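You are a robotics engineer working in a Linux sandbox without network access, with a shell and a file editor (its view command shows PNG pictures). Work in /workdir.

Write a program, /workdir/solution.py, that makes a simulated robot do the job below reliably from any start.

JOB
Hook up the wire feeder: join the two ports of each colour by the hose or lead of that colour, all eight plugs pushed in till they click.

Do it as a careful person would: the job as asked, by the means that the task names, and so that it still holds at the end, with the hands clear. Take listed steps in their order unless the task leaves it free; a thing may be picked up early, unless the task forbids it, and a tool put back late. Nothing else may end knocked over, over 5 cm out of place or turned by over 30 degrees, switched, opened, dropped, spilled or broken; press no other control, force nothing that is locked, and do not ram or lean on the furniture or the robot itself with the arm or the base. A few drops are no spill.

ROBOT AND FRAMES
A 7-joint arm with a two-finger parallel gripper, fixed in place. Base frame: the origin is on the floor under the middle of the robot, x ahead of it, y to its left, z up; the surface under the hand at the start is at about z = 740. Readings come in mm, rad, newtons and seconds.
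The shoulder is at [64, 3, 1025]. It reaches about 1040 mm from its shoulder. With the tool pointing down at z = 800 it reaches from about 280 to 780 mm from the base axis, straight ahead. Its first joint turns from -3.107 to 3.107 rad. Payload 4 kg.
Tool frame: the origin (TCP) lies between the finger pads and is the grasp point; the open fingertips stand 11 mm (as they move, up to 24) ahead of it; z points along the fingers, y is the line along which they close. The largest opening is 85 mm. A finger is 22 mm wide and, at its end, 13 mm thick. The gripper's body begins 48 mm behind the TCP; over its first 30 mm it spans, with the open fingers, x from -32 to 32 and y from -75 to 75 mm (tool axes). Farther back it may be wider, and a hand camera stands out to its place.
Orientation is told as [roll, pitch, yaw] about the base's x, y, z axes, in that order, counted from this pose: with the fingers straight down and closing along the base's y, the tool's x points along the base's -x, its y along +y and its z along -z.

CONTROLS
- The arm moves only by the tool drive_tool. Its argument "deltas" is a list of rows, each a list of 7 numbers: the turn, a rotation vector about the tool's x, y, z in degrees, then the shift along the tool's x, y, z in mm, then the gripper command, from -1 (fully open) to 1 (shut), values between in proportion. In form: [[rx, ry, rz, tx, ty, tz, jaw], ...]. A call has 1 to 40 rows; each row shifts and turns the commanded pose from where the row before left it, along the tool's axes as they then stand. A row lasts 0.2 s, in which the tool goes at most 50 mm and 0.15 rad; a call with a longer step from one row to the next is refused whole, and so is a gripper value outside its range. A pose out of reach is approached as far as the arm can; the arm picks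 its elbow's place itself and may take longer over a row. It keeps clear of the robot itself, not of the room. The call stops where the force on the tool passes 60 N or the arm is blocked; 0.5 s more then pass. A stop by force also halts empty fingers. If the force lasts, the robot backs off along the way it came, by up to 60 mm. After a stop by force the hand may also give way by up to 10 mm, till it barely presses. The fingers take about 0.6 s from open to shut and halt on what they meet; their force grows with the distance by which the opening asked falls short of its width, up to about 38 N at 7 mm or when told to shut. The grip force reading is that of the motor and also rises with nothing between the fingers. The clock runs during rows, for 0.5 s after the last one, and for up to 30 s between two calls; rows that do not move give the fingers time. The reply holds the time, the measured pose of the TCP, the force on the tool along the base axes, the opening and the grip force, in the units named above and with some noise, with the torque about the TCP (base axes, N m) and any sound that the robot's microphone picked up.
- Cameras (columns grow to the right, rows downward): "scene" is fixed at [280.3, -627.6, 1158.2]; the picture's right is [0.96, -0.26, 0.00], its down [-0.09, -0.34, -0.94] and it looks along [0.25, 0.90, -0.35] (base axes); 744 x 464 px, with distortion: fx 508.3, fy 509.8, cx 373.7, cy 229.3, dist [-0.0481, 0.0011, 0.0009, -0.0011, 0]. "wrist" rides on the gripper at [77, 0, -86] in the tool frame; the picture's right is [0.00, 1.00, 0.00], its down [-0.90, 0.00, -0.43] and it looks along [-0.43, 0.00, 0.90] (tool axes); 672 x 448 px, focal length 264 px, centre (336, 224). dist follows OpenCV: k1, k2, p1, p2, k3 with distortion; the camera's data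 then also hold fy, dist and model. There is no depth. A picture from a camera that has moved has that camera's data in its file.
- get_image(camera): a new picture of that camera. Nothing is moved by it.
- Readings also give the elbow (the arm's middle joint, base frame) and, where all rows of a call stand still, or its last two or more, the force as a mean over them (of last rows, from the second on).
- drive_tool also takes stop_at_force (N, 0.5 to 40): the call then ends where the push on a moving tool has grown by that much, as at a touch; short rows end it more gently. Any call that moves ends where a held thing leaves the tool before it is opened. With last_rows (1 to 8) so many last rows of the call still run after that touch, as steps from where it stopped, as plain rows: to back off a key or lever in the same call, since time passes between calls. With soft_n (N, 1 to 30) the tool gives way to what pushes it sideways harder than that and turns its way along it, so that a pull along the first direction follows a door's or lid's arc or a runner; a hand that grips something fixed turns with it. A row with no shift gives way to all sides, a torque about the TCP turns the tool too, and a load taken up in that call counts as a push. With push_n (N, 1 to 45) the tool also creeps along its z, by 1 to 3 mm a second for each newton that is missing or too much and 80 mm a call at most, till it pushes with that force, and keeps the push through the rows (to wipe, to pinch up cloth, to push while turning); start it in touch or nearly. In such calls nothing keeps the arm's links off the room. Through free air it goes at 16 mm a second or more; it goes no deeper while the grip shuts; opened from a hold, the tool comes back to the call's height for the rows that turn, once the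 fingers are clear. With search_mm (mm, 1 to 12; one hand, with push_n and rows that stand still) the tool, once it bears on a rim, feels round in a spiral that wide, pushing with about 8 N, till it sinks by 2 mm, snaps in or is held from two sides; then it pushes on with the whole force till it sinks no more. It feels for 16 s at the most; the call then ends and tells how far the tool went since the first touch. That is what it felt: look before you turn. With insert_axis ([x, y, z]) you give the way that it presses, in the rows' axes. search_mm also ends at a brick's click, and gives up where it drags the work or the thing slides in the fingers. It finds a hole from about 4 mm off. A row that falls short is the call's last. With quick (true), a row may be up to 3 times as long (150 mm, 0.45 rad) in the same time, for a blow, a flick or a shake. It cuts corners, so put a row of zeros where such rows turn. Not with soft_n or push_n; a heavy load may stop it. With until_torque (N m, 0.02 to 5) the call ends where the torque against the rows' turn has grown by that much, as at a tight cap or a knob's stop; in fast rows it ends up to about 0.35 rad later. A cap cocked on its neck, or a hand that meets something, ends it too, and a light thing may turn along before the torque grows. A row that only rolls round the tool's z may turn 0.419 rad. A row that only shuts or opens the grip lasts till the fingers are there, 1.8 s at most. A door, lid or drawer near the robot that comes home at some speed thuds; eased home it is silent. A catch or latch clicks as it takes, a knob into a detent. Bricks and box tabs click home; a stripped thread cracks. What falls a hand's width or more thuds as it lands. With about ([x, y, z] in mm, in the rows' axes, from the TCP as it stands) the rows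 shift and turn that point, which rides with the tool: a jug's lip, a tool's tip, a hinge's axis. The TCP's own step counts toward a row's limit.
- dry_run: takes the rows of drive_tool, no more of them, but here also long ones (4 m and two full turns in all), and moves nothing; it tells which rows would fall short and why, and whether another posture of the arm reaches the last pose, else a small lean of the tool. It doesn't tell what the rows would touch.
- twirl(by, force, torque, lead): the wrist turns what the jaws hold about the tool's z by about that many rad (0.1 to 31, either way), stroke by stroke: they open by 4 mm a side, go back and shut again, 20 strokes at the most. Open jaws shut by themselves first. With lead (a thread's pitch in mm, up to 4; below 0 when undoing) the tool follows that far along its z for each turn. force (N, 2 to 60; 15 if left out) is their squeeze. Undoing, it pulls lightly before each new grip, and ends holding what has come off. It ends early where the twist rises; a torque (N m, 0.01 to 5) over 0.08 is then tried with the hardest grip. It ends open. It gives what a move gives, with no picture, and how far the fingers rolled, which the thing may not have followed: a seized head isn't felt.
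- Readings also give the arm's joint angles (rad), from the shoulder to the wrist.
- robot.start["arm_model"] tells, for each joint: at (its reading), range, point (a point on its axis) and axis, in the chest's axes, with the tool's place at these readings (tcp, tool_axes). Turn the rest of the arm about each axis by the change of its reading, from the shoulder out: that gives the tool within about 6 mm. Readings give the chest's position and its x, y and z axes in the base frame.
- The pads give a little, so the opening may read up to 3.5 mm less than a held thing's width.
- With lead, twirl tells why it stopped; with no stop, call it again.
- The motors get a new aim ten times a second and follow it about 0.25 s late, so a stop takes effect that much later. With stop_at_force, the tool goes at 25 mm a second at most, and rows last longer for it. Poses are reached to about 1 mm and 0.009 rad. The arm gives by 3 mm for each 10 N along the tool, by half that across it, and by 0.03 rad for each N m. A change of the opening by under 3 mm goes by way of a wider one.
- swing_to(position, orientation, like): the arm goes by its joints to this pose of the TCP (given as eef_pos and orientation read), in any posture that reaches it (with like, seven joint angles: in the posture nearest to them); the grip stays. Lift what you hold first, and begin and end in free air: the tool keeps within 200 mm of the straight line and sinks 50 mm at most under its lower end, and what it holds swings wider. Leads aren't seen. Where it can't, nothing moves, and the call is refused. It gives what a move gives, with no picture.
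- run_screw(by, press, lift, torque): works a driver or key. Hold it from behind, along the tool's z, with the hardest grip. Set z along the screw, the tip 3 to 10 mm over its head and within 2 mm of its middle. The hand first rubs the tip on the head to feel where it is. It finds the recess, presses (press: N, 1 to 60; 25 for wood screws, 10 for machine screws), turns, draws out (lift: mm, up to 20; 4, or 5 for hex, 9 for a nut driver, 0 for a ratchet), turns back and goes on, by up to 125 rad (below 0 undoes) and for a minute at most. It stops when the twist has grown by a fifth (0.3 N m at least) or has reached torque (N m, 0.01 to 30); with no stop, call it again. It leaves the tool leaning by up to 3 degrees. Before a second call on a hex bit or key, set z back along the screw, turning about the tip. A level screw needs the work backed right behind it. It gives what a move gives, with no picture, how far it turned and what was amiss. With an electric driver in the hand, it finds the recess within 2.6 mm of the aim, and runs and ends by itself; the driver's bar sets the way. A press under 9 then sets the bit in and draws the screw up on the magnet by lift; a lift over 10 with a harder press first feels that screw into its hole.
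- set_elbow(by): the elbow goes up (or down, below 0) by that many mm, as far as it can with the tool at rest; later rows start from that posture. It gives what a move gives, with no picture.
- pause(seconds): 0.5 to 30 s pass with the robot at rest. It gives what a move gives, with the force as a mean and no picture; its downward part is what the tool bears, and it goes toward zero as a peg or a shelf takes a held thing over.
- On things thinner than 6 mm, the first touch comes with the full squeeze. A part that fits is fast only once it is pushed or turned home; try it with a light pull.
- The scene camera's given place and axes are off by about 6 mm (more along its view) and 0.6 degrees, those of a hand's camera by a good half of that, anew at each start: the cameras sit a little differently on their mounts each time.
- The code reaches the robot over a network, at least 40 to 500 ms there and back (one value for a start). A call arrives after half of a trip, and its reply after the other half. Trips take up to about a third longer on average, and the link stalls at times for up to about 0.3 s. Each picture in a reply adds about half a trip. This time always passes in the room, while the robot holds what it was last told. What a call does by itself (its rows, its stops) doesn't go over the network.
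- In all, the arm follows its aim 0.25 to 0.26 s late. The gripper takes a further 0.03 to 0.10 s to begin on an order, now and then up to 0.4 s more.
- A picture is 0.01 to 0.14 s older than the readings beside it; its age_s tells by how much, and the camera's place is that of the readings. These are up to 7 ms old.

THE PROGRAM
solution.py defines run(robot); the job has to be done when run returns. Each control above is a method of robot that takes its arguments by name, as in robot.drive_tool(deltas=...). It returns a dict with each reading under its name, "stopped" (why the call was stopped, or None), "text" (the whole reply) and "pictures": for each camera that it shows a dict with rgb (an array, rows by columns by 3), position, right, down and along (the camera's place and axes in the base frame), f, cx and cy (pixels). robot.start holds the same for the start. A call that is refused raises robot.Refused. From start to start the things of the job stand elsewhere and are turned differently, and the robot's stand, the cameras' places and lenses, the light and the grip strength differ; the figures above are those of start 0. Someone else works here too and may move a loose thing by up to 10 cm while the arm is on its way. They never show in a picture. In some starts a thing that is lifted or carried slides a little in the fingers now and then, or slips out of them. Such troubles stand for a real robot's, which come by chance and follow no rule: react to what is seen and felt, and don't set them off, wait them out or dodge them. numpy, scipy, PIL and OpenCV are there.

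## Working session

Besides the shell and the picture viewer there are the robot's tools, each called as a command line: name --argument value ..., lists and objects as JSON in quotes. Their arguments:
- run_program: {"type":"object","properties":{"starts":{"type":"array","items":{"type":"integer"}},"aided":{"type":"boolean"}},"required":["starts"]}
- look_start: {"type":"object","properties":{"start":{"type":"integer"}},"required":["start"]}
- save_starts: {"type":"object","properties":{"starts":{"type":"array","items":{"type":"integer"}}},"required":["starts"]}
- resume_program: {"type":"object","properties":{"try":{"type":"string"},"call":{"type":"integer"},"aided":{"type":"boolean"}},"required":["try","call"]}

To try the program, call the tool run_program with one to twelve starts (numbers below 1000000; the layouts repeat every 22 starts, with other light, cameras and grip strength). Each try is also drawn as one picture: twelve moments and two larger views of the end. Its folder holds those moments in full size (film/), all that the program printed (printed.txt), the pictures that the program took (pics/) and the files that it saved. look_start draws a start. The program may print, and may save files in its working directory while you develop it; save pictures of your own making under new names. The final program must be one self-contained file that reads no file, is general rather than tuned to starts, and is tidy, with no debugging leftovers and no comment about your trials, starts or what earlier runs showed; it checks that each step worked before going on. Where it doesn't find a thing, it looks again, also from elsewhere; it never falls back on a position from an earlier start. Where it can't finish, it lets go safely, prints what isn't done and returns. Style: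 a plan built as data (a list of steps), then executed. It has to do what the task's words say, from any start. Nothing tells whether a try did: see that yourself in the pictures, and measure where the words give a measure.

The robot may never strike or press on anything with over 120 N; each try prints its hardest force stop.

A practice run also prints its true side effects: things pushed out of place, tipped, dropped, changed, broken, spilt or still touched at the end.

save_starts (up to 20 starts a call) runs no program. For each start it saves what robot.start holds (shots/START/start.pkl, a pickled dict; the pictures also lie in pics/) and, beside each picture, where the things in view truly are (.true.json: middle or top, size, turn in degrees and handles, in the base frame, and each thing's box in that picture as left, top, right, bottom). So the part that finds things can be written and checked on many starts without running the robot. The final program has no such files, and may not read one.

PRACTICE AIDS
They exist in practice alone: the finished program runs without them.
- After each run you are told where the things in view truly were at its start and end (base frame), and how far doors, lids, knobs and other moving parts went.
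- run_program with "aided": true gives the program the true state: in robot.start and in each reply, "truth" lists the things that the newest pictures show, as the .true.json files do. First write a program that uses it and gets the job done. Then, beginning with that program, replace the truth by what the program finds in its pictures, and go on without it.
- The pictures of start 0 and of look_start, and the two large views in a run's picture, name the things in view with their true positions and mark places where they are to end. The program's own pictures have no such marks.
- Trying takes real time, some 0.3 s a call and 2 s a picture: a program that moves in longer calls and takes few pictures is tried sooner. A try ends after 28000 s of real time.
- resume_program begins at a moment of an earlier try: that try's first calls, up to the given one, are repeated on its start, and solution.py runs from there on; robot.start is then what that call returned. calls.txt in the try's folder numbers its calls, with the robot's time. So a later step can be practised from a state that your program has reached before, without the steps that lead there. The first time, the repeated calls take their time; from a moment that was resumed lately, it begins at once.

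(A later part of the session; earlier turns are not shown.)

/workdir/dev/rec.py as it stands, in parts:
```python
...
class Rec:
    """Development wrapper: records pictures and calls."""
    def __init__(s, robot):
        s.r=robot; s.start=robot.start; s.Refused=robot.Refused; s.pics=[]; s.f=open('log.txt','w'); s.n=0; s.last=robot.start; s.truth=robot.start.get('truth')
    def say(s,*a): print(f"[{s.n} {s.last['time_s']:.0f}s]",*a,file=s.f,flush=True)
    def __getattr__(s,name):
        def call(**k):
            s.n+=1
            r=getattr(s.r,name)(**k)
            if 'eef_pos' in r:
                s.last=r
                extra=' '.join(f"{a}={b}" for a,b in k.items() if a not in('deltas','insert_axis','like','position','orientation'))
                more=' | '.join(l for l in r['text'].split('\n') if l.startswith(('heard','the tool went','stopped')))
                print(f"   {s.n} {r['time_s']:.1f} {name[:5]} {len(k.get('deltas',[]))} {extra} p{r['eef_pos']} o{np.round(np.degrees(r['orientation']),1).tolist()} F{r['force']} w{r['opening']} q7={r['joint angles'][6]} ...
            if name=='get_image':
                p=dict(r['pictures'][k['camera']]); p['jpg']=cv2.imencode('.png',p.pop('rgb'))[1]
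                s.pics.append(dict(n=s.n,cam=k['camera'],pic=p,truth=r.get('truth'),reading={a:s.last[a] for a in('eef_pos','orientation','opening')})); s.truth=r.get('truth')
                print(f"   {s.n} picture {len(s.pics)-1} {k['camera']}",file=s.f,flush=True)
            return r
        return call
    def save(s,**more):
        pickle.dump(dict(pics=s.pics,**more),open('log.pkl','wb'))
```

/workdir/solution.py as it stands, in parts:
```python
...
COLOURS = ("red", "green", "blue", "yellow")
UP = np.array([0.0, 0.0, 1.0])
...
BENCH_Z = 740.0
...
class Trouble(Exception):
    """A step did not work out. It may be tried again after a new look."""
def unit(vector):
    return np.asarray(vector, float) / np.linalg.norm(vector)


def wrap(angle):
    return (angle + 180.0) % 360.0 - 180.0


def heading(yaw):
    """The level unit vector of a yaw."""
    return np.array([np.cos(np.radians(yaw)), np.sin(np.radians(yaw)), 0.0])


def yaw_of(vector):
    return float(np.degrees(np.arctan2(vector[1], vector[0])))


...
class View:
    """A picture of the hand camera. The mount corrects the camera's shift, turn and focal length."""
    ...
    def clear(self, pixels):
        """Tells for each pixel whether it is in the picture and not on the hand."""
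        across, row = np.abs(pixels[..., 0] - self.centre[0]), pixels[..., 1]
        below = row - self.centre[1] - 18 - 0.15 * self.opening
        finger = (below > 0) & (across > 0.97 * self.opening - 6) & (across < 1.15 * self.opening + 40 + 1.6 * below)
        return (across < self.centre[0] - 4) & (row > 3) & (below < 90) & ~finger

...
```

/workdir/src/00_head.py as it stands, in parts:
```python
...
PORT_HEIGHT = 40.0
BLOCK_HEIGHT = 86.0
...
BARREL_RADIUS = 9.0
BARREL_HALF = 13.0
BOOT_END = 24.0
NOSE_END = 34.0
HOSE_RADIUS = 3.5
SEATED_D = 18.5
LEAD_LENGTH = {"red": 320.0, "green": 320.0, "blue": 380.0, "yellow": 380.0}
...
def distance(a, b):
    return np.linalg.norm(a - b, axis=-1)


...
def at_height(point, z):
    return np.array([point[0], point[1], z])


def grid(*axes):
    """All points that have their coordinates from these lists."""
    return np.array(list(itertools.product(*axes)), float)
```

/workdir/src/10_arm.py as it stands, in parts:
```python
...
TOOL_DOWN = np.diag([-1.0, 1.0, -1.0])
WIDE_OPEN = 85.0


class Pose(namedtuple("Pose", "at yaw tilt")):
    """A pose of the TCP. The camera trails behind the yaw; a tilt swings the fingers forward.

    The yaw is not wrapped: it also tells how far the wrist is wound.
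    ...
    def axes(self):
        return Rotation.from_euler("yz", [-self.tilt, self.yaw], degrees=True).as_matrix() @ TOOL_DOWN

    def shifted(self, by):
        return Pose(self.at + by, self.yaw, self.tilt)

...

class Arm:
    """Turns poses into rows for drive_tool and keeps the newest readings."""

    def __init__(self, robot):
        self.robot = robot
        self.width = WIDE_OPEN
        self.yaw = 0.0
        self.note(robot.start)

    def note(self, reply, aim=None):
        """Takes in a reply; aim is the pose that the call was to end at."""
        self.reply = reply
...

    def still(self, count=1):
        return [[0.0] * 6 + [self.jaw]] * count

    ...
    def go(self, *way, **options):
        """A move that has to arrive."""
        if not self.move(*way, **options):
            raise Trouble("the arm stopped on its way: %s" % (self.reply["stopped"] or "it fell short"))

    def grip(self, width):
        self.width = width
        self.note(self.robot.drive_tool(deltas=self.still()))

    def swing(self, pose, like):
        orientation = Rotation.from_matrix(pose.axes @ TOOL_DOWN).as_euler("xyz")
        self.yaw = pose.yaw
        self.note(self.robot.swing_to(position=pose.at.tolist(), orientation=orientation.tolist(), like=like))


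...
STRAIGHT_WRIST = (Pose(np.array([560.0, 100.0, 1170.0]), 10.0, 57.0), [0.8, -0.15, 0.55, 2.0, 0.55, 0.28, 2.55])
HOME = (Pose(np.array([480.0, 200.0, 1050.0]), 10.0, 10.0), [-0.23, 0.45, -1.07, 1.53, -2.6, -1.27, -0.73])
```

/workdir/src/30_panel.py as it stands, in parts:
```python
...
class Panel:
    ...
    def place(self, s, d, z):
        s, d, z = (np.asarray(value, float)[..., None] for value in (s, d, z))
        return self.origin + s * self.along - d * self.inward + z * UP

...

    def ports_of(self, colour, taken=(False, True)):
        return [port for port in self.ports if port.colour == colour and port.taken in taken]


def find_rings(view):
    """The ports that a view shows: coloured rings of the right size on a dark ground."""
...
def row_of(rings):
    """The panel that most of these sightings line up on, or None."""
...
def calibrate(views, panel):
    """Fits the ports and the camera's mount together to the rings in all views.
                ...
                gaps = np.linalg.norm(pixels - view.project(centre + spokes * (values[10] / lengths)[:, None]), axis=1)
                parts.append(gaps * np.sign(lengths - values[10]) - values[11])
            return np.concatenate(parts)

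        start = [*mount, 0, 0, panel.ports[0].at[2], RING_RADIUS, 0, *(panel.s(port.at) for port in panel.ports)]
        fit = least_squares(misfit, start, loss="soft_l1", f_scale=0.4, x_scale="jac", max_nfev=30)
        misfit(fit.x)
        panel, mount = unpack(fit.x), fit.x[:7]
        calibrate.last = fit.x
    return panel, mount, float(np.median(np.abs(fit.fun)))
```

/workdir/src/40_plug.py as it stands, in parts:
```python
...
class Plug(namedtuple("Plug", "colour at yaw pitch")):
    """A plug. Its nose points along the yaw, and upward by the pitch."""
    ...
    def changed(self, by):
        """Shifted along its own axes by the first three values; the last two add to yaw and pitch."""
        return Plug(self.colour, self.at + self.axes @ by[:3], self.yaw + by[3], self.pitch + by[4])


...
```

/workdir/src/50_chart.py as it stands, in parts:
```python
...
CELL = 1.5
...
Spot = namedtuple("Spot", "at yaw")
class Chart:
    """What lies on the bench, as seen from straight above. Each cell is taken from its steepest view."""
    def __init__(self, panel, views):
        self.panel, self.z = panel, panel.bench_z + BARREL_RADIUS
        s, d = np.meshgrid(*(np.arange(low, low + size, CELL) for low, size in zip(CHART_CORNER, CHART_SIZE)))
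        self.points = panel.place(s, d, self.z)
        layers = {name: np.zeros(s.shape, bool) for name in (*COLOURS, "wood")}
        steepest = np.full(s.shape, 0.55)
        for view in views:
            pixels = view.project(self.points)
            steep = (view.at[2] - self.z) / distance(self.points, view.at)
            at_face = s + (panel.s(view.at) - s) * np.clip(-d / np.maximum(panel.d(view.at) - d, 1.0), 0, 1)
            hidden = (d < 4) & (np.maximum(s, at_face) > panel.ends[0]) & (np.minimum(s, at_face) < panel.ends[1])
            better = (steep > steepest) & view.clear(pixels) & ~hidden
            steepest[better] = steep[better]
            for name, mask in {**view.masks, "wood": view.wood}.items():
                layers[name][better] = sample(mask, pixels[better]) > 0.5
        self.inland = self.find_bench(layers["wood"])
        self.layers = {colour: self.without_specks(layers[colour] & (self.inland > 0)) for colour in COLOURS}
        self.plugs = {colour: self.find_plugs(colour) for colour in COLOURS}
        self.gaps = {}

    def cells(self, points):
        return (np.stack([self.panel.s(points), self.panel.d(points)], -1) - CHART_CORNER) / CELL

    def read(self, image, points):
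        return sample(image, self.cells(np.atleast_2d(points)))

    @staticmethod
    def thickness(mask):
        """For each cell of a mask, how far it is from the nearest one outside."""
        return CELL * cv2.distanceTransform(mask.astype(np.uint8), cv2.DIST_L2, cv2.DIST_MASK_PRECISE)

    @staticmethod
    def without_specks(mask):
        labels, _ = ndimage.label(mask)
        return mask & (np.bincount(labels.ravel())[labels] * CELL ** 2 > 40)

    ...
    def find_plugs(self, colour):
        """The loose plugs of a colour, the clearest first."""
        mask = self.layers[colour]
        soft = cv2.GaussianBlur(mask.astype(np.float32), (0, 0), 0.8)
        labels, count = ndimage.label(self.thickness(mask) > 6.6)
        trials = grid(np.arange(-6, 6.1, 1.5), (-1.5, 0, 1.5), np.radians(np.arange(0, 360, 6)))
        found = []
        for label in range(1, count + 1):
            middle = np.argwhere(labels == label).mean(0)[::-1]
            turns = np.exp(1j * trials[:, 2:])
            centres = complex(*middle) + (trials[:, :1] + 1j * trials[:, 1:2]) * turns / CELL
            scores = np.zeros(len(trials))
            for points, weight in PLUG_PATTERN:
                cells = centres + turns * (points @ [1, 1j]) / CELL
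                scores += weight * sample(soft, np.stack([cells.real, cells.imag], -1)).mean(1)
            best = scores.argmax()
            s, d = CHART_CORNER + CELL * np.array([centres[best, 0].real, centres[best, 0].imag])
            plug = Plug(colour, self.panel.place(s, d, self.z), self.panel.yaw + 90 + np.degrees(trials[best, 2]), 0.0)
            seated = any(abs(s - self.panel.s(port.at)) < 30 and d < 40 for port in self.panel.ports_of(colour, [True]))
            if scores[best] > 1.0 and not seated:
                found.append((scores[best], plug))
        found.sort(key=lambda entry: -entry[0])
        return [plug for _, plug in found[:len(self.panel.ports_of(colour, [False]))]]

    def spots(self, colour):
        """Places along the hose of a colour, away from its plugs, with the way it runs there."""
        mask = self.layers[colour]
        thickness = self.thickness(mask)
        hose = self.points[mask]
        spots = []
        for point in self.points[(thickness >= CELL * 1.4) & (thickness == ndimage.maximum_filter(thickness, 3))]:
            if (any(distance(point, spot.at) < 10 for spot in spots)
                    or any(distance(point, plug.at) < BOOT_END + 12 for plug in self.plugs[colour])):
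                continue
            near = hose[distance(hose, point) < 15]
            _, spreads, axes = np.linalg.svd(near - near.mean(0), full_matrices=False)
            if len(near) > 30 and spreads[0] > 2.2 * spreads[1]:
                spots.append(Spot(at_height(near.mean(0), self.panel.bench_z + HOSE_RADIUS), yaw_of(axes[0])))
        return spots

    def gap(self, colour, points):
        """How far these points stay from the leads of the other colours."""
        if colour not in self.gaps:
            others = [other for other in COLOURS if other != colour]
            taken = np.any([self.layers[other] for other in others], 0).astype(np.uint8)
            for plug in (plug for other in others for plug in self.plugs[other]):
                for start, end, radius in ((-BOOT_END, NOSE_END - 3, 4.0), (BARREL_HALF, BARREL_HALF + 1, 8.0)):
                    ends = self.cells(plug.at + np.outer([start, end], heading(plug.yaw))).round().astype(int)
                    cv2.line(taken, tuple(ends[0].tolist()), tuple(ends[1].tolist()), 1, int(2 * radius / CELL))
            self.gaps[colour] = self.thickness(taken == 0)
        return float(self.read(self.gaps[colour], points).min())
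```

View /workdir/v/m.png

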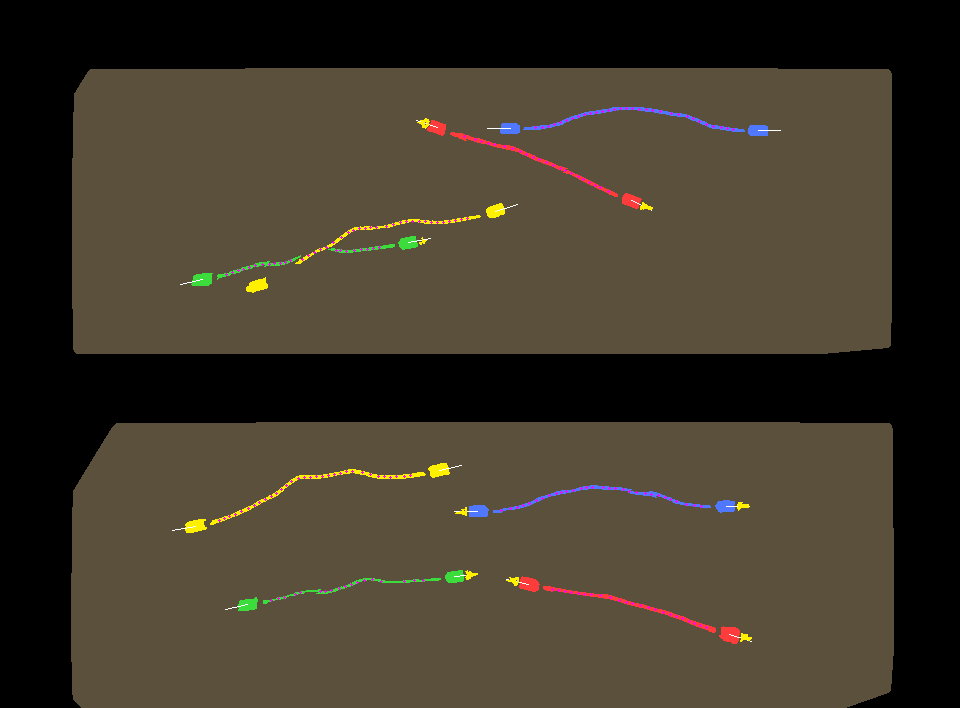

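```bash
cd /workdir && python3 - <<'E'
s=open('src/50_chart.py').read()
s=s.replace('''        self.plugs = {colour: self.find_plugs(colour) for colour in COLOURS}
        self.gaps = {}
''','''        self.plugs = {colour: self.find_plugs(colour) for colour in COLOURS if colour != "yellow"}
        for plug in sum(self.plugs.values(), []):
            # A brass nose looks yellow.
            self.layers["yellow"] &= ~self.stroke(plug, BARREL_HALF + 6, NOSE_END - 4, BARREL_RADIUS + 3)
        self.plugs["yellow"] = self.find_plugs("yellow")
        self.gaps = {}
''')
s=s.replace('''    @staticmethod
    def thickness(mask):''','''    def stroke(self, plug, start, end, radius):
        """The cells near a stretch of a plug's axis."""
        ends = self.cells(plug.at + np.outer([start, end], heading(plug.yaw))).round().astype(int).tolist()
        return cv2.line(np.zeros(self.inland.shape, np.uint8), *map(tuple, ends), 1, int(2 * radius / CELL)) > 0

    @staticmethod
    def thickness(mask):''')
s=s.replace('''            taken = np.any([self.layers[other] for other in others], 0).astype(np.uint8)
            for plug in (plug for other in others for plug in self.plugs[other]):
                for start, end, radius in ((-BOOT_END, NOSE_END - 3, 4.0), (BARREL_HALF, BARREL_HALF + 1, 8.0)):
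                    ends = self.cells(plug.at + np.outer([start, end], heading(plug.yaw))).round().astype(int)
                    cv2.line(taken, tuple(ends[0].tolist()), tuple(ends[1].tolist()), 1, int(2 * radius / CELL))
            self.gaps[colour] = self.thickness(taken == 0)
''','''            taken = np.any([self.layers[other] for other in others], 0)
            for plug in (plug for other in others for plug in self.plugs[other]):
                taken |= self.stroke(plug, -BOOT_END, NOSE_END - 3, 4.0) | self.stroke(plug, 0, BARREL_HALF, 8.5)
            self.gaps[colour] = self.thickness(~taken)
''')
s=s.replace('scores[best] > 1.0','scores[best] > 0.85').replace('(thickness >= CELL * 1.4) & (thickness == ndimage.maximum_filter(thickness, 3))','mask & (thickness == ndimage.maximum_filter(thickness, 3))').replace('len(near) > 30','len(near) > 28')
open('src/50_chart.py','w').write(s)

s=open('src/10_arm.py').read()
s=s.replace('''class Arm:
''','''def hand_points(width):
    """Points on the outside of the hand, in the tool's axes, with the fingers that far open."""
    heights = np.arange(22.0, -150.0, -6.0)
    depth = np.interp(-heights, [-22, 10, 16, 46, 48, 80, 84], [11, 11, 19, 19, 32, 32, 55])
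    breadth = np.interp(-heights, [-22, 10, 30, 56, 84], [width / 2 + 13, width / 2 + 19, width / 2 + 31, 58, 72])
    rims = [[(-x, y * min(1, 20 / x), z), (-min(x, 20), y, z), (0, y, z), (min(x, 20), y, z), (x, y * min(1, 20 / x), z),
             (x, 0, z), (-x, 0, z)] for x, y, z in zip(depth, breadth, heights)]
    half = np.vstack([*rims, grid((60, 85, 110), (0, 25), (-75, -100, -125))])
    return np.vstack([half, half * [1, -1, 1]])


class Arm:
''')
s=s.replace('''        self.yaw = 0.0
        self.note(robot.start)
''','''        self.yaw = 0.0
        self.shoulder = np.add(robot.start["chest position"], robot.start["arm_model"]["point"][0]) * [1, 1, 0]
        self.shoulder[2] = robot.start["chest position"][2]
        self.note(robot.start)
''')
s=s.replace('''    def still(self, count=1):''','''    def reaches(self, pose):
        """Tells whether the wrist gets there and can be wound that far."""
        wrist = pose.at - WRIST_LENGTH * pose.axes[:, 2] - self.shoulder
        return (np.linalg.norm(wrist) < WRIST_REACH and np.hypot(*pose.at[:2]) > INNER_REACH
                and WINDING[0] < pose.yaw - yaw_of(pose.at - self.shoulder) < WINDING[1])

    def windings(self, at, yaw):
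        """The ways to wind the wrist to a yaw at a place."""
        middle = yaw_of(at - self.shoulder) + np.mean(WINDING)
        return middle + wrap(yaw - middle)

    def still(self, count=1):''')
s=s.replace('''    def windings(self, at, yaw):
        """The ways to wind the wrist to a yaw at a place."""''','''    def wound(self, at, yaw):
        """A yaw as the wrist has to be wound for it at a place."""''')
s=s.replace('''WIDE_OPEN = 85.0
''','''WIDE_OPEN = 85.0
WRIST_LENGTH = 309.0
WRIST_REACH = 720.0
INNER_REACH = 300.0
WINDING = (-150.0, 210.0)
''')
s=s.replace('''    def grip(self, width):''','''    def settle(self, pose):
        """Takes up what is left of the way to a pose."""
        for _ in range(3):
            if distance(self.at, pose.at) > 0.7:
                self.go(pose)

    def grip(self, width):''')
open('src/10_arm.py','w').write(s)

s=open('src/30_panel.py').read()
s=s.replace('''    def ports_of(self''','''    def clearance(self, pose, width):
        """How far the hand stays from the port blocks, the machines behind them and the seated plugs."""
        points = pose.at + hand_points(width) @ pose.axes.T
        s, d, height = self.s(points), self.d(points), points[:, 2] - self.bench_z
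        beside = np.maximum(self.ends[0] - s, s - self.ends[1])
        gaps = [np.max([beside, d, height - BLOCK_HEIGHT], 0), np.max([beside, d + 20, height - 270], 0)]
        for port in self.ports:
            radius, length = (10.0, SEATED_D + BOOT_END) if port.taken else (13.0, 3.0)
            gaps.append(np.maximum(np.hypot(s - self.s(port.at), height - PORT_HEIGHT) - radius, d - length))
        return float(np.min(gaps))

    def ports_of(self''')
s=s.replace("        calibrate.last = fit.x\n","")
open('src/30_panel.py','w').write(s)
E
cat > src/60_job.py <<'E'
# ----------------------------------------------------------------------------------- the job

# Where the hand camera stands to look at the ports: s, d, height, yaw from the panel's, tilt.
PORT_VIEWS = ((-170, 190, 190, 0, 22), (-60, 170, 160, -35, 22), (-230, 150, 140, 35, 25), (-20, 120, 190, 0, 0),
              (-30, 160, 160, 35, 22), (200, 160, 160, -35, 22), (170, 130, 140, 0, 15))
SURVEY_S = (-340, -150, 40, 230)
CAMERA_AT = np.array([77.0, 0.0, -86.0])

FINGERTIP = 23.0
PLUG_OPENING = 28.0
HOSE_OPENING = 22.0
GRIP_DEPTH = 16.0
TILTS = (12.0, 22.0)
RAKE_TILT = 20.0
CARRY_HEIGHT = 70.0
SNAG = 15.0


def finger_points(pose, width, at):
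    """Where the open fingers come down on the bench when they grip at a place."""
    marks = grid((-11, 0, 11), [side * (width / 2 + y) for side in (-1, 1) for y in (-3, 2, 7, 12)])
    return at + marks @ np.array([heading(pose.yaw), heading(pose.yaw + 90)])


class Job:
    """The steps of the job, and what the robot knows so far."""

    def __init__(self, robot):
        self.robot, self.arm = robot, Arm(robot)
        self.mount = np.zeros(7)
        self.panel = self.chart = None
        self.held = None
        self.failures = []

    # Looking and getting about.

    def look(self):
        return View(self.robot.get_image(camera="wrist")["pictures"]["wrist"], self.mount, self.arm.opening)

    def look_from(self, s, d, height, yaw, tilt):
        """Looks with the camera at that place before the panel, or as near to it as the arm reaches."""
        pose = Pose(self.panel.place(s, d, self.panel.bench_z + height), self.panel.yaw + yaw, tilt)
        pose = pose.shifted(-pose.axes @ CAMERA_AT)
        while not self.arm.reaches(pose) and distance(pose.at, HOME[0].at) > 50:
            pose = pose.shifted(10 * unit((HOME[0].at - pose.at) * [1, 1, 0]))
        self.travel(pose)
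        return self.look()

    def travel(self, goal):
        """Takes the empty hand to a pose, over the leads and clear of the machines."""
        panel, arm = self.panel, self.arm
        start = arm.pose
        lowest = min(start.at[2], goal.at[2])
        if lowest > panel.bench_z + 70 and all(panel.clearance(start.towards(goal, share), arm.width) > 12
                                               for share in np.linspace(0, 1, 12)):
            return arm.go(goal)
        way = []
        for pose in (start, goal):
            over = pose._replace(at=at_height(pose.at, max(pose.at[2], panel.bench_z + 130)))
            out = over.shifted(-max(0.0, 120 - panel.d(over.at)) * panel.inward)
            while not arm.reaches(out._replace(yaw=arm.wound(out.at, out.yaw))) and distance(out.at, HOME[0].at) > 250:
                out = out.shifted(10 * unit((HOME[0].at - out.at) * [1, 1, 0]))
            way.append((over if arm.reaches(over) else out, out))
        return arm.go(way[0][0], way[0][1], way[1][1], way[1][0], goal)

    def turn_wrist_over(self):
        self.arm.swing(*STRAIGHT_WRIST)
        self.arm.swing(*HOME)

    def find_ports(self):
        """Finds the row of ports from afar, then measures it and the camera's mount from near by."""
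        self.mount, rings, panel = np.zeros(7), [], None
        for azimuth in (25, -15, 65, -55, 105):
            self.arm.go(Pose(at_height(460 * heading(azimuth), BENCH_Z + 270), azimuth - 5.0, 20.0))
            rings += find_rings(self.look())
            panel = row_of(rings)
            if panel and len(panel.ports) >= 6:
                break
        if not panel:
            raise Trouble("the ports are not in sight")
        self.panel = panel
        views = [self.look_from(*station) for station in PORT_VIEWS]
        panel = row_of(rings + [ring for view in views for ring in find_rings(view)])
        panel, mount, misfit = calibrate(views, panel)
        if misfit > 0.6:
            raise Trouble("the pictures of the ports do not agree")
        self.panel, self.mount = panel, mount

    def survey(self):
        """Charts the bench anew, unless nothing has been touched since the last time."""
        if self.chart is None:
            self.arm.width = WIDE_OPEN if self.arm.at[2] > self.panel.bench_z + 120 else self.arm.width
            stations = SURVEY_S if self.panel.s(self.arm.at) < 0 else SURVEY_S[::-1]
            self.rise()
            self.arm.width = WIDE_OPEN
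            self.chart = Chart(self.panel, [self.look_from(s, 200, 320, 0, -8) for s in stations])
        return self.chart

    def rise(self):
        """Lifts the hand straight out of what is on the bench, and away from the panel."""
        arm, panel = self.arm, self.panel
        if arm.at[2] < panel.bench_z + 125 or panel.d(arm.at) < 80:
            up = arm.pose._replace(at=at_height(arm.at, max(arm.at[2], panel.bench_z + 100)))
            out = up.shifted(35 * UP - max(0.0, 100 - panel.d(up.at)) * panel.inward)
            arm.move(up, step=25)
            arm.move(out)

    # Choosing what to take hold of.

    def grips(self, at, yaw, width):
        """The poses that grip something on the bench with the hand along a yaw, where it has reach and room."""
        poses = []
        for tilt in TILTS:
            pose = Pose(at, self.arm.wound(at, yaw), tilt)
            floor = self.panel.bench_z + FINGERTIP * np.cos(np.radians(tilt)) + 11 * np.sin(np.radians(tilt))
            pose = pose.shifted(pose.axes[:, 2] * (floor - at[2]) / pose.axes[2, 2])
            if self.arm.reaches(pose.shifted(55 * UP)) and self.panel.clearance(pose, width) > 3:
                poses.append(pose)
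        return poses

    def free_grip(self, colour, at, yaw, width):
        """A grip whose fingers come down on the bare bench, or None."""
        for pose in self.grips(at, yaw, width):
            fingers = finger_points(pose, width, at)
            if self.chart.gap(colour, fingers) > 2.5 and self.chart.read(self.chart.inland, at)[0] > 12:
                return pose
        return None

    def failed(self, move, at):
        """How often this move has failed about here."""
        return sum(move == other and distance(at, there) < 30 for other, there in self.failures)

    def resting_place(self, port, side, length, radius=145.0):
        """Where a lead runs, that far from its plug in a port, when it lies curved to one side."""
        turn = min(np.pi / 2, max(0.0, length - BOOT_END) / radius)
        straight = max(0.0, length - BOOT_END - radius * turn)
        s = self.panel.s(port.at) + side * (radius * (1 - np.cos(turn)) + straight)
        at = self.panel.place(s, SEATED_D + BOOT_END + radius * np.sin(turn), self.panel.bench_z + HOSE_RADIUS)
        return Spot(at, self.panel.yaw + 180 - side * np.degrees(turn))

    def choose_end(self, colour):
        """The plug of a lead that is best taken next, if any is in sight, and the port for it.

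        The first plug goes to the port that has the lead pulled along rather than pushed.
        """
        panel, plugs = self.panel, self.chart.plugs[colour]
        ports = panel.ports_of(colour, [False])
        if len(ports) == 1 or not plugs:
            return (plugs[0] if plugs else None), ports[0]
        options = []
        for plug in plugs:
            ends = [other.at for other in plugs if other is not plug]
            tail = ends[0] if ends else plug.at - LEAD_LENGTH[colour] * heading(plug.yaw)
            side = 1 if panel.s(tail) > panel.s(plug.at) else -1
            port = ports[0] if side > 0 else ports[1]
            rest = panel.s(self.resting_place(port, side, LEAD_LENGTH[colour]).at)
            cost = max(0.0, side * (rest - panel.s(tail))) + 100 * (panel.ends[0] < rest < panel.ends[1])
            cost += 120 * (self.free_grip(colour, plug.at, plug.yaw, PLUG_OPENING) is None)
            cost += 400 * (not self.arm.reaches(Pose(plug.at + 60 * UP, yaw_of(plug.at), TILTS[0])))
            options.append((cost + 80 * self.failed("take", plug.at), plug, port))
        return min(options, key=lambda option: option[0])[1:]

    def lead_order(self):
        """Leads with ports between those of another come first; otherwise those that lie nearer to the panel."""
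        def rank(colour):
            first, last = (self.panel.ports.index(port) for port in self.panel.ports_of(colour))
            plug, _ = self.choose_end(colour)
            return last - first, self.panel.d(plug.at) if plug else 0.0
        self.survey()
        return sorted(COLOURS, key=rank)

    # Gripping and carrying.

    def come_down(self, pose):
        """Lowers the open fingers to a grip till they touch. Gives how far above the bench they stopped."""
        arm = self.arm
        arm.go(pose.shifted(32 * UP), step=25)
        arm.settle(pose.shifted(32 * UP))
        if arm.move(pose.shifted(8 * UP), step=5, guard=4):
            arm.move(pose.shifted(-6 * UP), step=1.5, guard=2.5)
        return arm.at[2] - pose.at[2]

    def take(self, plug):
        """Measures a plug from two sides, grips it and lifts it off the bench."""
        arm, panel = self.arm, self.panel
        hover = self.grips(plug.at, plug.yaw, PLUG_OPENING)[0].shifted(55 * UP)
        sides = [hover.shifted(40 * UP + side * 70 * heading(plug.yaw + 90)) for side in (-1, 1)]
        side = max(sides, key=lambda pose: (panel.clearance(pose, PLUG_OPENING) > 10, -distance(pose.at, arm.shoulder)))
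        arm.width = PLUG_OPENING
        self.travel(side)
        views = [self.look()]
        spread = np.array([8.0, 8.0, 4.0, 12.0, 8.0])
        first, share = fit_plug(views, plug, spread)
        poses = self.grips(first.at, first.yaw, PLUG_OPENING)
        if share < 0.5 or not poses:
            raise Trouble("the %s plug is not where it lay" % plug.colour)
        arm.go(poses[0].shifted(55 * UP))
        views.append(self.look())
        plug, share = fit_plug(views, first._replace(at=at_height(first.at, plug.at[2]), pitch=0.0), spread,
                               [0, 0, first.at[2] - plug.at[2], 0, first.pitch])
        poses = self.grips(at_height(plug.at, max(plug.at[2], self.chart.z)), plug.yaw, PLUG_OPENING)
        if share < 0.6 or not poses:
            raise Trouble("the %s plug is not clear in the pictures" % plug.colour)
        if plug.at[2] < self.chart.z + 1.5 and abs(plug.pitch) < 3.5:
            plug = plug._replace(at=at_height(plug.at, self.chart.z), pitch=0.0)
        self.chart = None
        self.come_down(poses[0])
        if (plug.at - arm.at) @ arm.axes[:, 2] > FINGERTIP - 3:
            raise Trouble("something is under the fingers beside the %s plug" % plug.colour)
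        arm.grip(0.0)
        self.held = Plug(plug.colour, (plug.at - arm.at) @ arm.axes * [1, 0, 1], 0.0, plug.pitch - arm.tilt)
        if abs(arm.opening - 2 * BARREL_RADIUS) > 2.0:
            raise Trouble("the fingers do not hold the %s plug by its barrel" % plug.colour)
        self.carry(arm.pose.shifted(20 * UP))

    def in_hand(self):
        """The held plug in the base frame. It is kept in the tool's axes, with its pitch less the tool's tilt."""
        arm, held = self.arm, self.held
        return Plug(held.colour, arm.at + arm.axes @ held.at, arm.yaw, held.pitch + arm.tilt)

    def check_grip(self):
        """Looks at how the plug sits in the fingers now, for it may have slid."""
        view, guess = self.look(), self.in_hand()
        spread = np.array([4.0, 0.5, 1.5, 1.5, 12.0])
        fits = [fit_plug([view], guess, spread)]
        if fits[0][1] < 0.8:
            fits += [fit_plug([view], guess, spread, [x, 0, 0, 0, pitch]) for x in (-5, 5) for pitch in (-20, 0, 20)]
        plug, share = max(fits, key=lambda fit: fit[1])
        if share < 0.55 or abs(self.arm.opening - 2 * BARREL_RADIUS) > 2.0:
            raise Trouble("the %s plug does not sit well in the fingers" % guess.colour)
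        self.held = Plug(plug.colour, (plug.at - self.arm.at) @ self.arm.axes * [1, 0, 1], 0.0, plug.pitch - self.arm.tilt)

    def holding(self, at, yaw):
        """The pose that has the held plug at a place, as level as the hand may lean."""
        pose = Pose(at, yaw, float(np.clip(-self.held.pitch, 4.0, 32.0)))
        return pose.shifted(-pose.axes @ self.held.at)

    def carry(self, *way):
        self.arm.go(*way, step=5.0, turn=3.0, guard=SNAG)

    def let_go(self):
        """Sets down whatever the fingers hold, opens them and lifts them clear."""
        arm, panel = self.arm, self.panel
        self.held = self.chart = None
        if panel is None:
            return
        if arm.width == 0.0 and arm.opening > 2.5:
            out = arm.pose.shifted(-max(0.0, 90 - panel.d(arm.at)) * panel.inward)
            if arm.at[2] > panel.bench_z + 35:
                arm.move(out, step=5, guard=SNAG)
            arm.move(arm.pose._replace(at=at_height(arm.at, panel.bench_z + 20)), step=4, guard=3)
            arm.grip(PLUG_OPENING)
        self.rise()

    # Plugging in.

    def push_home(self, port):
        """Pushes the held plug into a port. Tells whether it has latched."""
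        arm, inward = self.arm, self.panel.inward
        seat = self.holding(port.at - SEATED_D * inward, self.panel.yaw)
        if abs(self.held.pitch + seat.tilt) > 6:
            raise Trouble("the %s plug is askew in the fingers" % port.colour)
        self.carry(seat.shifted(-25 * inward))
        arm.settle(seat.shifted(-25 * inward))
        arm.move(seat.shifted(5 * inward), step=2.0, guard=6)
        heard = bool(arm.reply.get("heard"))
        if not heard and (seat.at - arm.at) @ inward > 10:
            arm.note(self.robot.drive_tool(deltas=arm.still(3), push_n=20, search_mm=4,
                                           insert_axis=(inward @ arm.axes).tolist()))
            heard = bool(arm.reply.get("heard"))
        if not heard and (seat.at - arm.at) @ inward < 10:
            arm.move(arm.pose.shifted(14 * inward), step=1.5, guard=22)
            heard = bool(arm.reply.get("heard"))
        if heard and (seat.at - arm.at) @ inward < 4:
            return True
        self.ease()
        if (seat.at - arm.at) @ inward < 4 and not arm.move(arm.pose.shifted(-5 * inward), step=0.8, guard=7):
            return True
        arm.move(arm.pose.shifted(((seat.at - arm.at) @ inward - 34) * inward), step=4, guard=SNAG)
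        return False

    def ease(self):
        """Gives way to the force on the hand, by as much as the arm is sprung."""
        if np.linalg.norm(self.arm.force) > 5:
            self.arm.move(self.arm.pose.shifted(0.12 * self.arm.force))

    def plug_in(self, plug, port):
        arm, panel = self.arm, self.panel
        self.take(plug)
        height = panel.bench_z + CARRY_HEIGHT
        self.carry(self.holding(at_height(self.in_hand().at, height), arm.yaw),
                   self.holding(panel.place(panel.s(port.at), 75, height), panel.yaw),
                   self.holding(port.at - 55 * panel.inward, panel.yaw))
        for _ in range(3):
            self.check_grip()
            if self.push_home(port):
                break
        else:
            raise Trouble("the %s plug does not go in" % port.colour)
        port.taken, self.held = True, None
        self.ease()
        arm.grip(PLUG_OPENING)
        self.rise()

    # Moving a lead so that its plug can be gripped.

    def shifts(self, colour, plug):
        """Ways to take a lead by its hose to a better place: their costs, grips and goals."""
        panel, chart = self.panel, self.chart
        seated, spots = panel.ports_of(colour, [True]), chart.spots(colour)
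        if plug:
            end = plug.at
        elif spots:
            end = max((spot.at for spot in spots), key=lambda at: distance(at, seated[0].at if seated else panel.origin))
        options = []
        for spot in spots:
            if distance(spot.at, end) > 150 or chart.read(chart.inland, spot.at)[0] < 25:
                continue
            towards = spot.yaw + 180 * (heading(spot.yaw) @ (spot.at - seated[0].at if seated and not plug else end - spot.at) < 0)
            if seated:
                goals = self.curved_goals(seated[0], spot, plug)
            else:
                goals = [(cost, Spot(spot.at + by, towards)) for cost, by in self.parallel_goals(colour, plug, end)]
            for turn in (0, 180):
                grip = self.free_grip(colour, spot.at, towards + turn, HOSE_OPENING)
                for cost, goal in goals if grip else []:
                    there = Pose(at_height(goal.at, grip.at[2]), grip.yaw + self.swing_of(spot, towards, goal), grip.tilt)
                    if self.arm.reaches(there.shifted(60 * UP)) and panel.clearance(there, HOSE_OPENING) > 5:
                        cost += distance(spot.at, end) + 80 * self.failed("shift", spot.at)
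                        options.append((cost, spot, grip, there))
                        break
        return options

    def swing_of(self, spot, towards, goal):
        """How far a hose turns on its way to a goal, never pointing at the panel on the way."""
        away = self.panel.yaw + 180
        return wrap(goal.yaw - away) - wrap(towards - away) if goal.yaw != towards else 0.0

    def curved_goals(self, port, spot, plug):
        """Places for a spot of a lead that is in one port, curved toward its other port; the best first."""
        colour, whole = port.colour, LEAD_LENGTH[port.colour]
        side = np.sign(self.panel.s(self.panel.ports_of(colour, [False])[0].at) - self.panel.s(port.at))
        length = whole - distance(spot.at, plug.at) if plug else distance(spot.at, port.at) - SEATED_D
        goals = []
        for radius in (80.0, 100.0, 120.0, 140.0, 160.0, 180.0):
            end = self.resting_place(port, side, whole, radius)
            cost = self.crowding(colour, end) + 0.2 * abs(radius - 130) + 40 * self.failed("rest", end.at)
            goals.append((cost, self.resting_place(port, side, length, radius)))
        return sorted(goals, key=lambda goal: goal[0])

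    def parallel_goals(self, colour, plug, end):
        """Shifts that take the end of a loose lead to a free place; the best first."""
        key = (colour, id(self.chart))
        if getattr(self, "shift_key", None) != key:
            yaw = plug.yaw if plug else self.panel.yaw + 90
            goals = []
            for along, across in grid(np.arange(-60, 121, 20), np.arange(-120, 121, 15)):
                by = along * heading(yaw) + across * heading(yaw + 90)
                if np.hypot(along, across) > 25:
                    cost = self.crowding(colour, Spot(end + by, yaw)) + 0.2 * np.hypot(along, across) + max(0.0, -along)
                    goals.append((cost, by))
            self.shift_key, self.shift_goals = key, sorted(goals, key=lambda goal: goal[0])[:8]
        return self.shift_goals

    def crowding(self, colour, place):
        """How bad a place is for a plug: near other leads, the bench's edge or the machines, or out of reach."""
        chart, pose = self.chart, Pose(place.at + 20 * UP, self.arm.wound(place.at, place.yaw), TILTS[0])
        cost = 4 * max(0.0, 25 - chart.gap(colour, np.vstack([finger_points(pose, PLUG_OPENING, place.at), place.at])))
        cost += 3 * max(0.0, 75 - chart.read(chart.inland, place.at)[0])
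        cost += 4 * max(0.0, 35 - self.panel.clearance(pose, PLUG_OPENING))
        return cost + 300 * (not self.arm.reaches(pose.shifted(100 * UP)))

    def shift(self, colour, spot, grip, there):
        """Takes a hose between the fingers, carries it to another place and lays it down."""
        arm, panel = self.arm, self.panel
        hanging = not self.chart.plugs[colour]
        arm.width = HOSE_OPENING
        self.travel(grip.shifted(55 * UP))
        spots = Chart(panel, [self.look()]).spots(colour)
        near = min(spots, key=lambda other: distance(other.at, spot.at), default=None)
        if near is None or distance(near.at, spot.at) > 25:
            raise Trouble("the %s hose is not where it lay" % colour)
        across = heading(grip.yaw + 90)
        self.chart = None
        self.come_down(grip.shifted((near.at - spot.at) @ across * across))
        arm.grip(0.0)
        if not 2.5 < arm.opening < 10:
            raise Trouble("the fingers missed the %s hose" % colour)
        lift = (95.0 if hanging else 35.0) * UP
        seated = panel.ports_of(colour, [True])
        slack = 0.2 * lift[2] * unit((seated[0].at - arm.at) * [1, 1, 0]) if seated else 0.0
        self.carry(arm.pose.shifted(lift + slack), there.shifted(lift), there.shifted(12 * UP))
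        self.let_go()

    def rakes(self, colour, plug):
        """Ways to draw a lead out from the panel with the shut fingers: their costs, places and first poses."""
        panel, options = self.panel, []
        spots = [(spot.at, 8.0) for spot in self.chart.spots(colour)] + ([(plug.at, 14.0)] if plug else [])
        for at, lead in spots:
            if panel.d(at) > 90 or (plug and distance(at, plug.at) > 260):
                continue
            for spare in (6.0, 3.0, 0.0):
                tilt = np.radians(RAKE_TILT)
                tip = panel.place(panel.s(at), panel.d(at) - lead - spare - 11 * np.cos(tilt), panel.bench_z + 11 * np.sin(tilt))
                pose = Pose(tip, panel.yaw, RAKE_TILT)
                pose = pose.shifted(-(FINGERTIP + 1) * pose.axes[:, 2])
                if self.arm.reaches(pose.shifted(55 * UP)) and panel.clearance(pose, 0.0) > 1.5:
                    cost = (distance(at, plug.at) if plug else 0.0) + 60 - 5 * spare + 80 * self.failed("rake", at)
                    options.append((cost, at, pose))
                    break
        return options

    def rake(self, at, pose):
        arm, panel = self.arm, self.panel
        self.chart = None
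        arm.width = 0.0
        self.travel(pose.shifted(55 * UP - 15 * panel.inward))
        if self.come_down(pose) > 5:
            raise Trouble("the fingers found no room behind the lead")
        start = arm.pose.shifted(1.2 * UP)
        stroke = max(60.0, 95 - panel.d(at) + 8)
        arm.go(start)
        arm.go(start.shifted(-stroke * panel.inward), step=5, guard=SNAG)
        arm.go(arm.pose.shifted(12 * panel.inward + 10 * UP))
        self.rise()

    def loosen(self, colour, plug):
        """Moves a lead whose plug cannot be gripped where it is."""
        options = [(cost, "shift", spot.at, (colour, spot, *poses)) for cost, spot, *poses in self.shifts(colour, plug)]
        if plug and not self.grips(plug.at, plug.yaw, PLUG_OPENING):
            options += [(cost, "rake", at, (at, pose)) for cost, at, pose in self.rakes(colour, plug)]
        if not options:
            raise Trouble("there is no place to take hold of the %s lead" % colour)
        _, move, at, arguments = min(options, key=lambda option: option[0])
        print("%s lead: %s" % (colour, move))
        self.failures.append((move, at))
        getattr(self, move)(*arguments)

    # The steps.

    def clear_of_panel(self, colour):
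        """Sees to it that the hand has room at the plug that is to go in first."""
        for _ in range(4):
            self.survey()
            plug, _ = self.choose_end(colour)
            if plug is None or self.grips(plug.at, plug.yaw, PLUG_OPENING):
                return
            self.loosen(colour, plug)

    def connect(self, colour, count):
        """Sees to it that so many plugs of a lead are in their ports."""
        for _ in range(5):
            if len(self.panel.ports_of(colour, [True])) >= count:
                return
            self.survey()
            plug, port = self.choose_end(colour)
            if plug and self.free_grip(colour, plug.at, plug.yaw, PLUG_OPENING) and self.ready(plug, port):
                self.failures.append(("take", plug.at))
                self.plug_in(plug, port)
                print("%s lead: plug %d is in" % (colour, len(self.panel.ports_of(colour, [True]))))
                return
            self.loosen(colour, plug)
        raise Trouble("the %s lead does not come to lie where its plug can be gripped" % colour)

    def ready(self, plug, port):
        """Tells whether a plug can go to its port from where it lies without a twist in the lead."""
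        if self.failed("take", plug.at) > 1:
            return False
        seated = self.panel.ports_of(plug.colour, [True])
        if not seated:
            return True
        side = np.sign(self.panel.s(port.at) - self.panel.s(seated[0].at))
        return -60 < side * (self.arm.wound(plug.at, plug.yaw) - self.panel.yaw) < 190

    def park(self):
        self.rise()
        self.travel(HOME[0])


E
cat > src/70_plan.py <<'E'
# ---------------------------------------------------------------------------------- the plan

Step = namedtuple("Step", "action arguments", defaults=((),))
TRIES = 4

OPENING = [Step(Job.turn_wrist_over), Step(Job.find_ports)]


def plan(order):
    return ([Step(Job.clear_of_panel, (colour,)) for colour in order]
            + [Step(Job.connect, (colour, count)) for colour in order for count in (1, 2)])


def execute(job, steps):
    """Does the steps in their order, each with a few tries. Gives those that did not work out."""
    undone = []
    for step in steps:
        for _ in range(TRIES):
            try:
                step.action(job, *step.arguments)
                break
            except (Trouble, job.robot.Refused) as trouble:
                print("%s: %s" % (step.action.__name__, trouble))
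                job.let_go()
        else:
            undone.append(step)
    return undone


def run(robot):
    job = Job(robot)
    if execute(job, OPENING):
        print("Not done: the ports were not found, and no lead is hooked up.")
        return
    undone = execute(job, plan(job.lead_order()))
    execute(job, undone + [Step(Job.park)])
    empty = [port.colour for port in job.panel.ports if not port.taken]
    print("Not done: no plug in these ports: %s." % ", ".join(empty) if empty else "All eight plugs are in.")
E
cat > dev/harness.py <<'E'


# development harness
_run, _print = run, print
def _sd(job, at): 
    P=job.panel; return (round(float(P.s(at))),round(float(P.d(at))),round(float(at[2]),1))
def _truth(T):
    return [Plug(t['name'].split()[0],np.array(t['centre'],float),t['yaw']+90,t['tilt']-90).changed(np.array([-5.5,0,0,0,0])) for t in T or [] if 'plug' in t['name']]
def _err(p,T):
    T=[t for t in _truth(T) if t.colour==p.colour]
    if not T: return None
    t=min(T,key=lambda t:distance(t.at,p.at)); return np.r_[(p.at-t.at)@t.axes,wrap(p.yaw-t.yaw),p.pitch-t.pitch]
def run(robot):
    global print, fit_plug
    np.set_printoptions(precision=1,suppress=True,linewidth=200)
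    rec=Rec(robot); jobs=[]; fits=[]
    def print(*a):
        rec.say('>>',*a)
        if 'is in' not in str(a[0]): _print(f"[{rec.n}]",*a)
    init=Job.__init__
    def __init__(s,r):
        init(s,r); jobs.append(s)
        if 'RESUME' in globals(): RESUME(s)
    Job.__init__=__init__
    def wrapm(name,before=None,after=None):
        f=getattr(Job,name)
        def g(s,*a):
            if before: rec.say(name,before(s,*a))
            r=f(s,*a)
            if after: 
                t=after(s,r,*a)
                if t: rec.say(name,'->',t)
            return r
        g.__name__=name; setattr(Job,name,g)
    seen=set()
    def sv(s,r):
        if id(r) in seen: return
        seen.add(id(r)); rec.keep=getattr(rec,'keep',[])+[r.plugs]; rec.charts=getattr(rec,'charts',[])+[r] ; r.points=r.points
        rec.chartlog=getattr(rec,'chartlog',[])+[(len(rec.pics),[p.taken for p in s.panel.ports])]
        return ' '.join(c[0]+str([_sd(s,p.at)[:2]+(round(wrap(p.yaw-s.panel.yaw)),) for p in r.plugs[c]]) for c in COLOURS if r.plugs[c] or s.panel.ports_of(c,[False]))
    wrapm('survey',after=sv)
    wrapm('plug_in',lambda s,p,port:(p.colour,_sd(s,p.at),'->',_sd(s,port.at)))
    wrapm('take',after=lambda s,r,p:(s.held.at,round(s.held.pitch,1)))
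    wrapm('check_grip',after=lambda s,r:(s.held.at,round(s.held.pitch,1)))
    wrapm('push_home',after=lambda s,r,p:(r,_sd(s,s.in_hand().at)))
    wrapm('come_down',after=lambda s,r,p:f'{r:.1f}')
    wrapm('shift',lambda s,c,spot,g,t:(c,_sd(s,g.at),round(g.yaw-s.panel.yaw),'->',_sd(s,t.at),round(t.yaw-s.panel.yaw)))
    wrapm('rake',lambda s,at,p:(_sd(s,at),_sd(s,p.at)))
    _fit=fit_plug
    def fit_plug(views,guess,spread,start=None):
        r=_fit(views,guess,spread,start); rec.say('fit',len(views),_sd(jobs[0],r[0].at),round(r[0].pitch,1),round(r[1],2),'err',_err(r[0],rec.truth))
        fits.append((len(rec.pics),len(views),tuple(guess),spread,start)); return r
    try: _run(rec)
    except Exception as e:
        import traceback; rec.say(traceback.format_exc()); _print('EXC',repr(e))
    finally:
        j=jobs[0]; P=j.panel
        rec.save(mount=j.mount,yaw=P and P.yaw,ports=P and [(p.colour,p.at) for p in P.ports],fits=fits,charts=getattr(rec,'chartlog',[]))
E
cat > build.sh <<'E'
#!/bin/bash
cd /workdir
if [ "$1" = final ]; then cat src/*.py > solution.py; else cat src/*.py dev/rec.py dev/harness.py $1 > solution.py; fi
python3 -c "import ast;ast.parse(open('solution.py').read())"; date
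E
chmod +x build.sh; ./build.sh
```

```text
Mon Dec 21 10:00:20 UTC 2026
```

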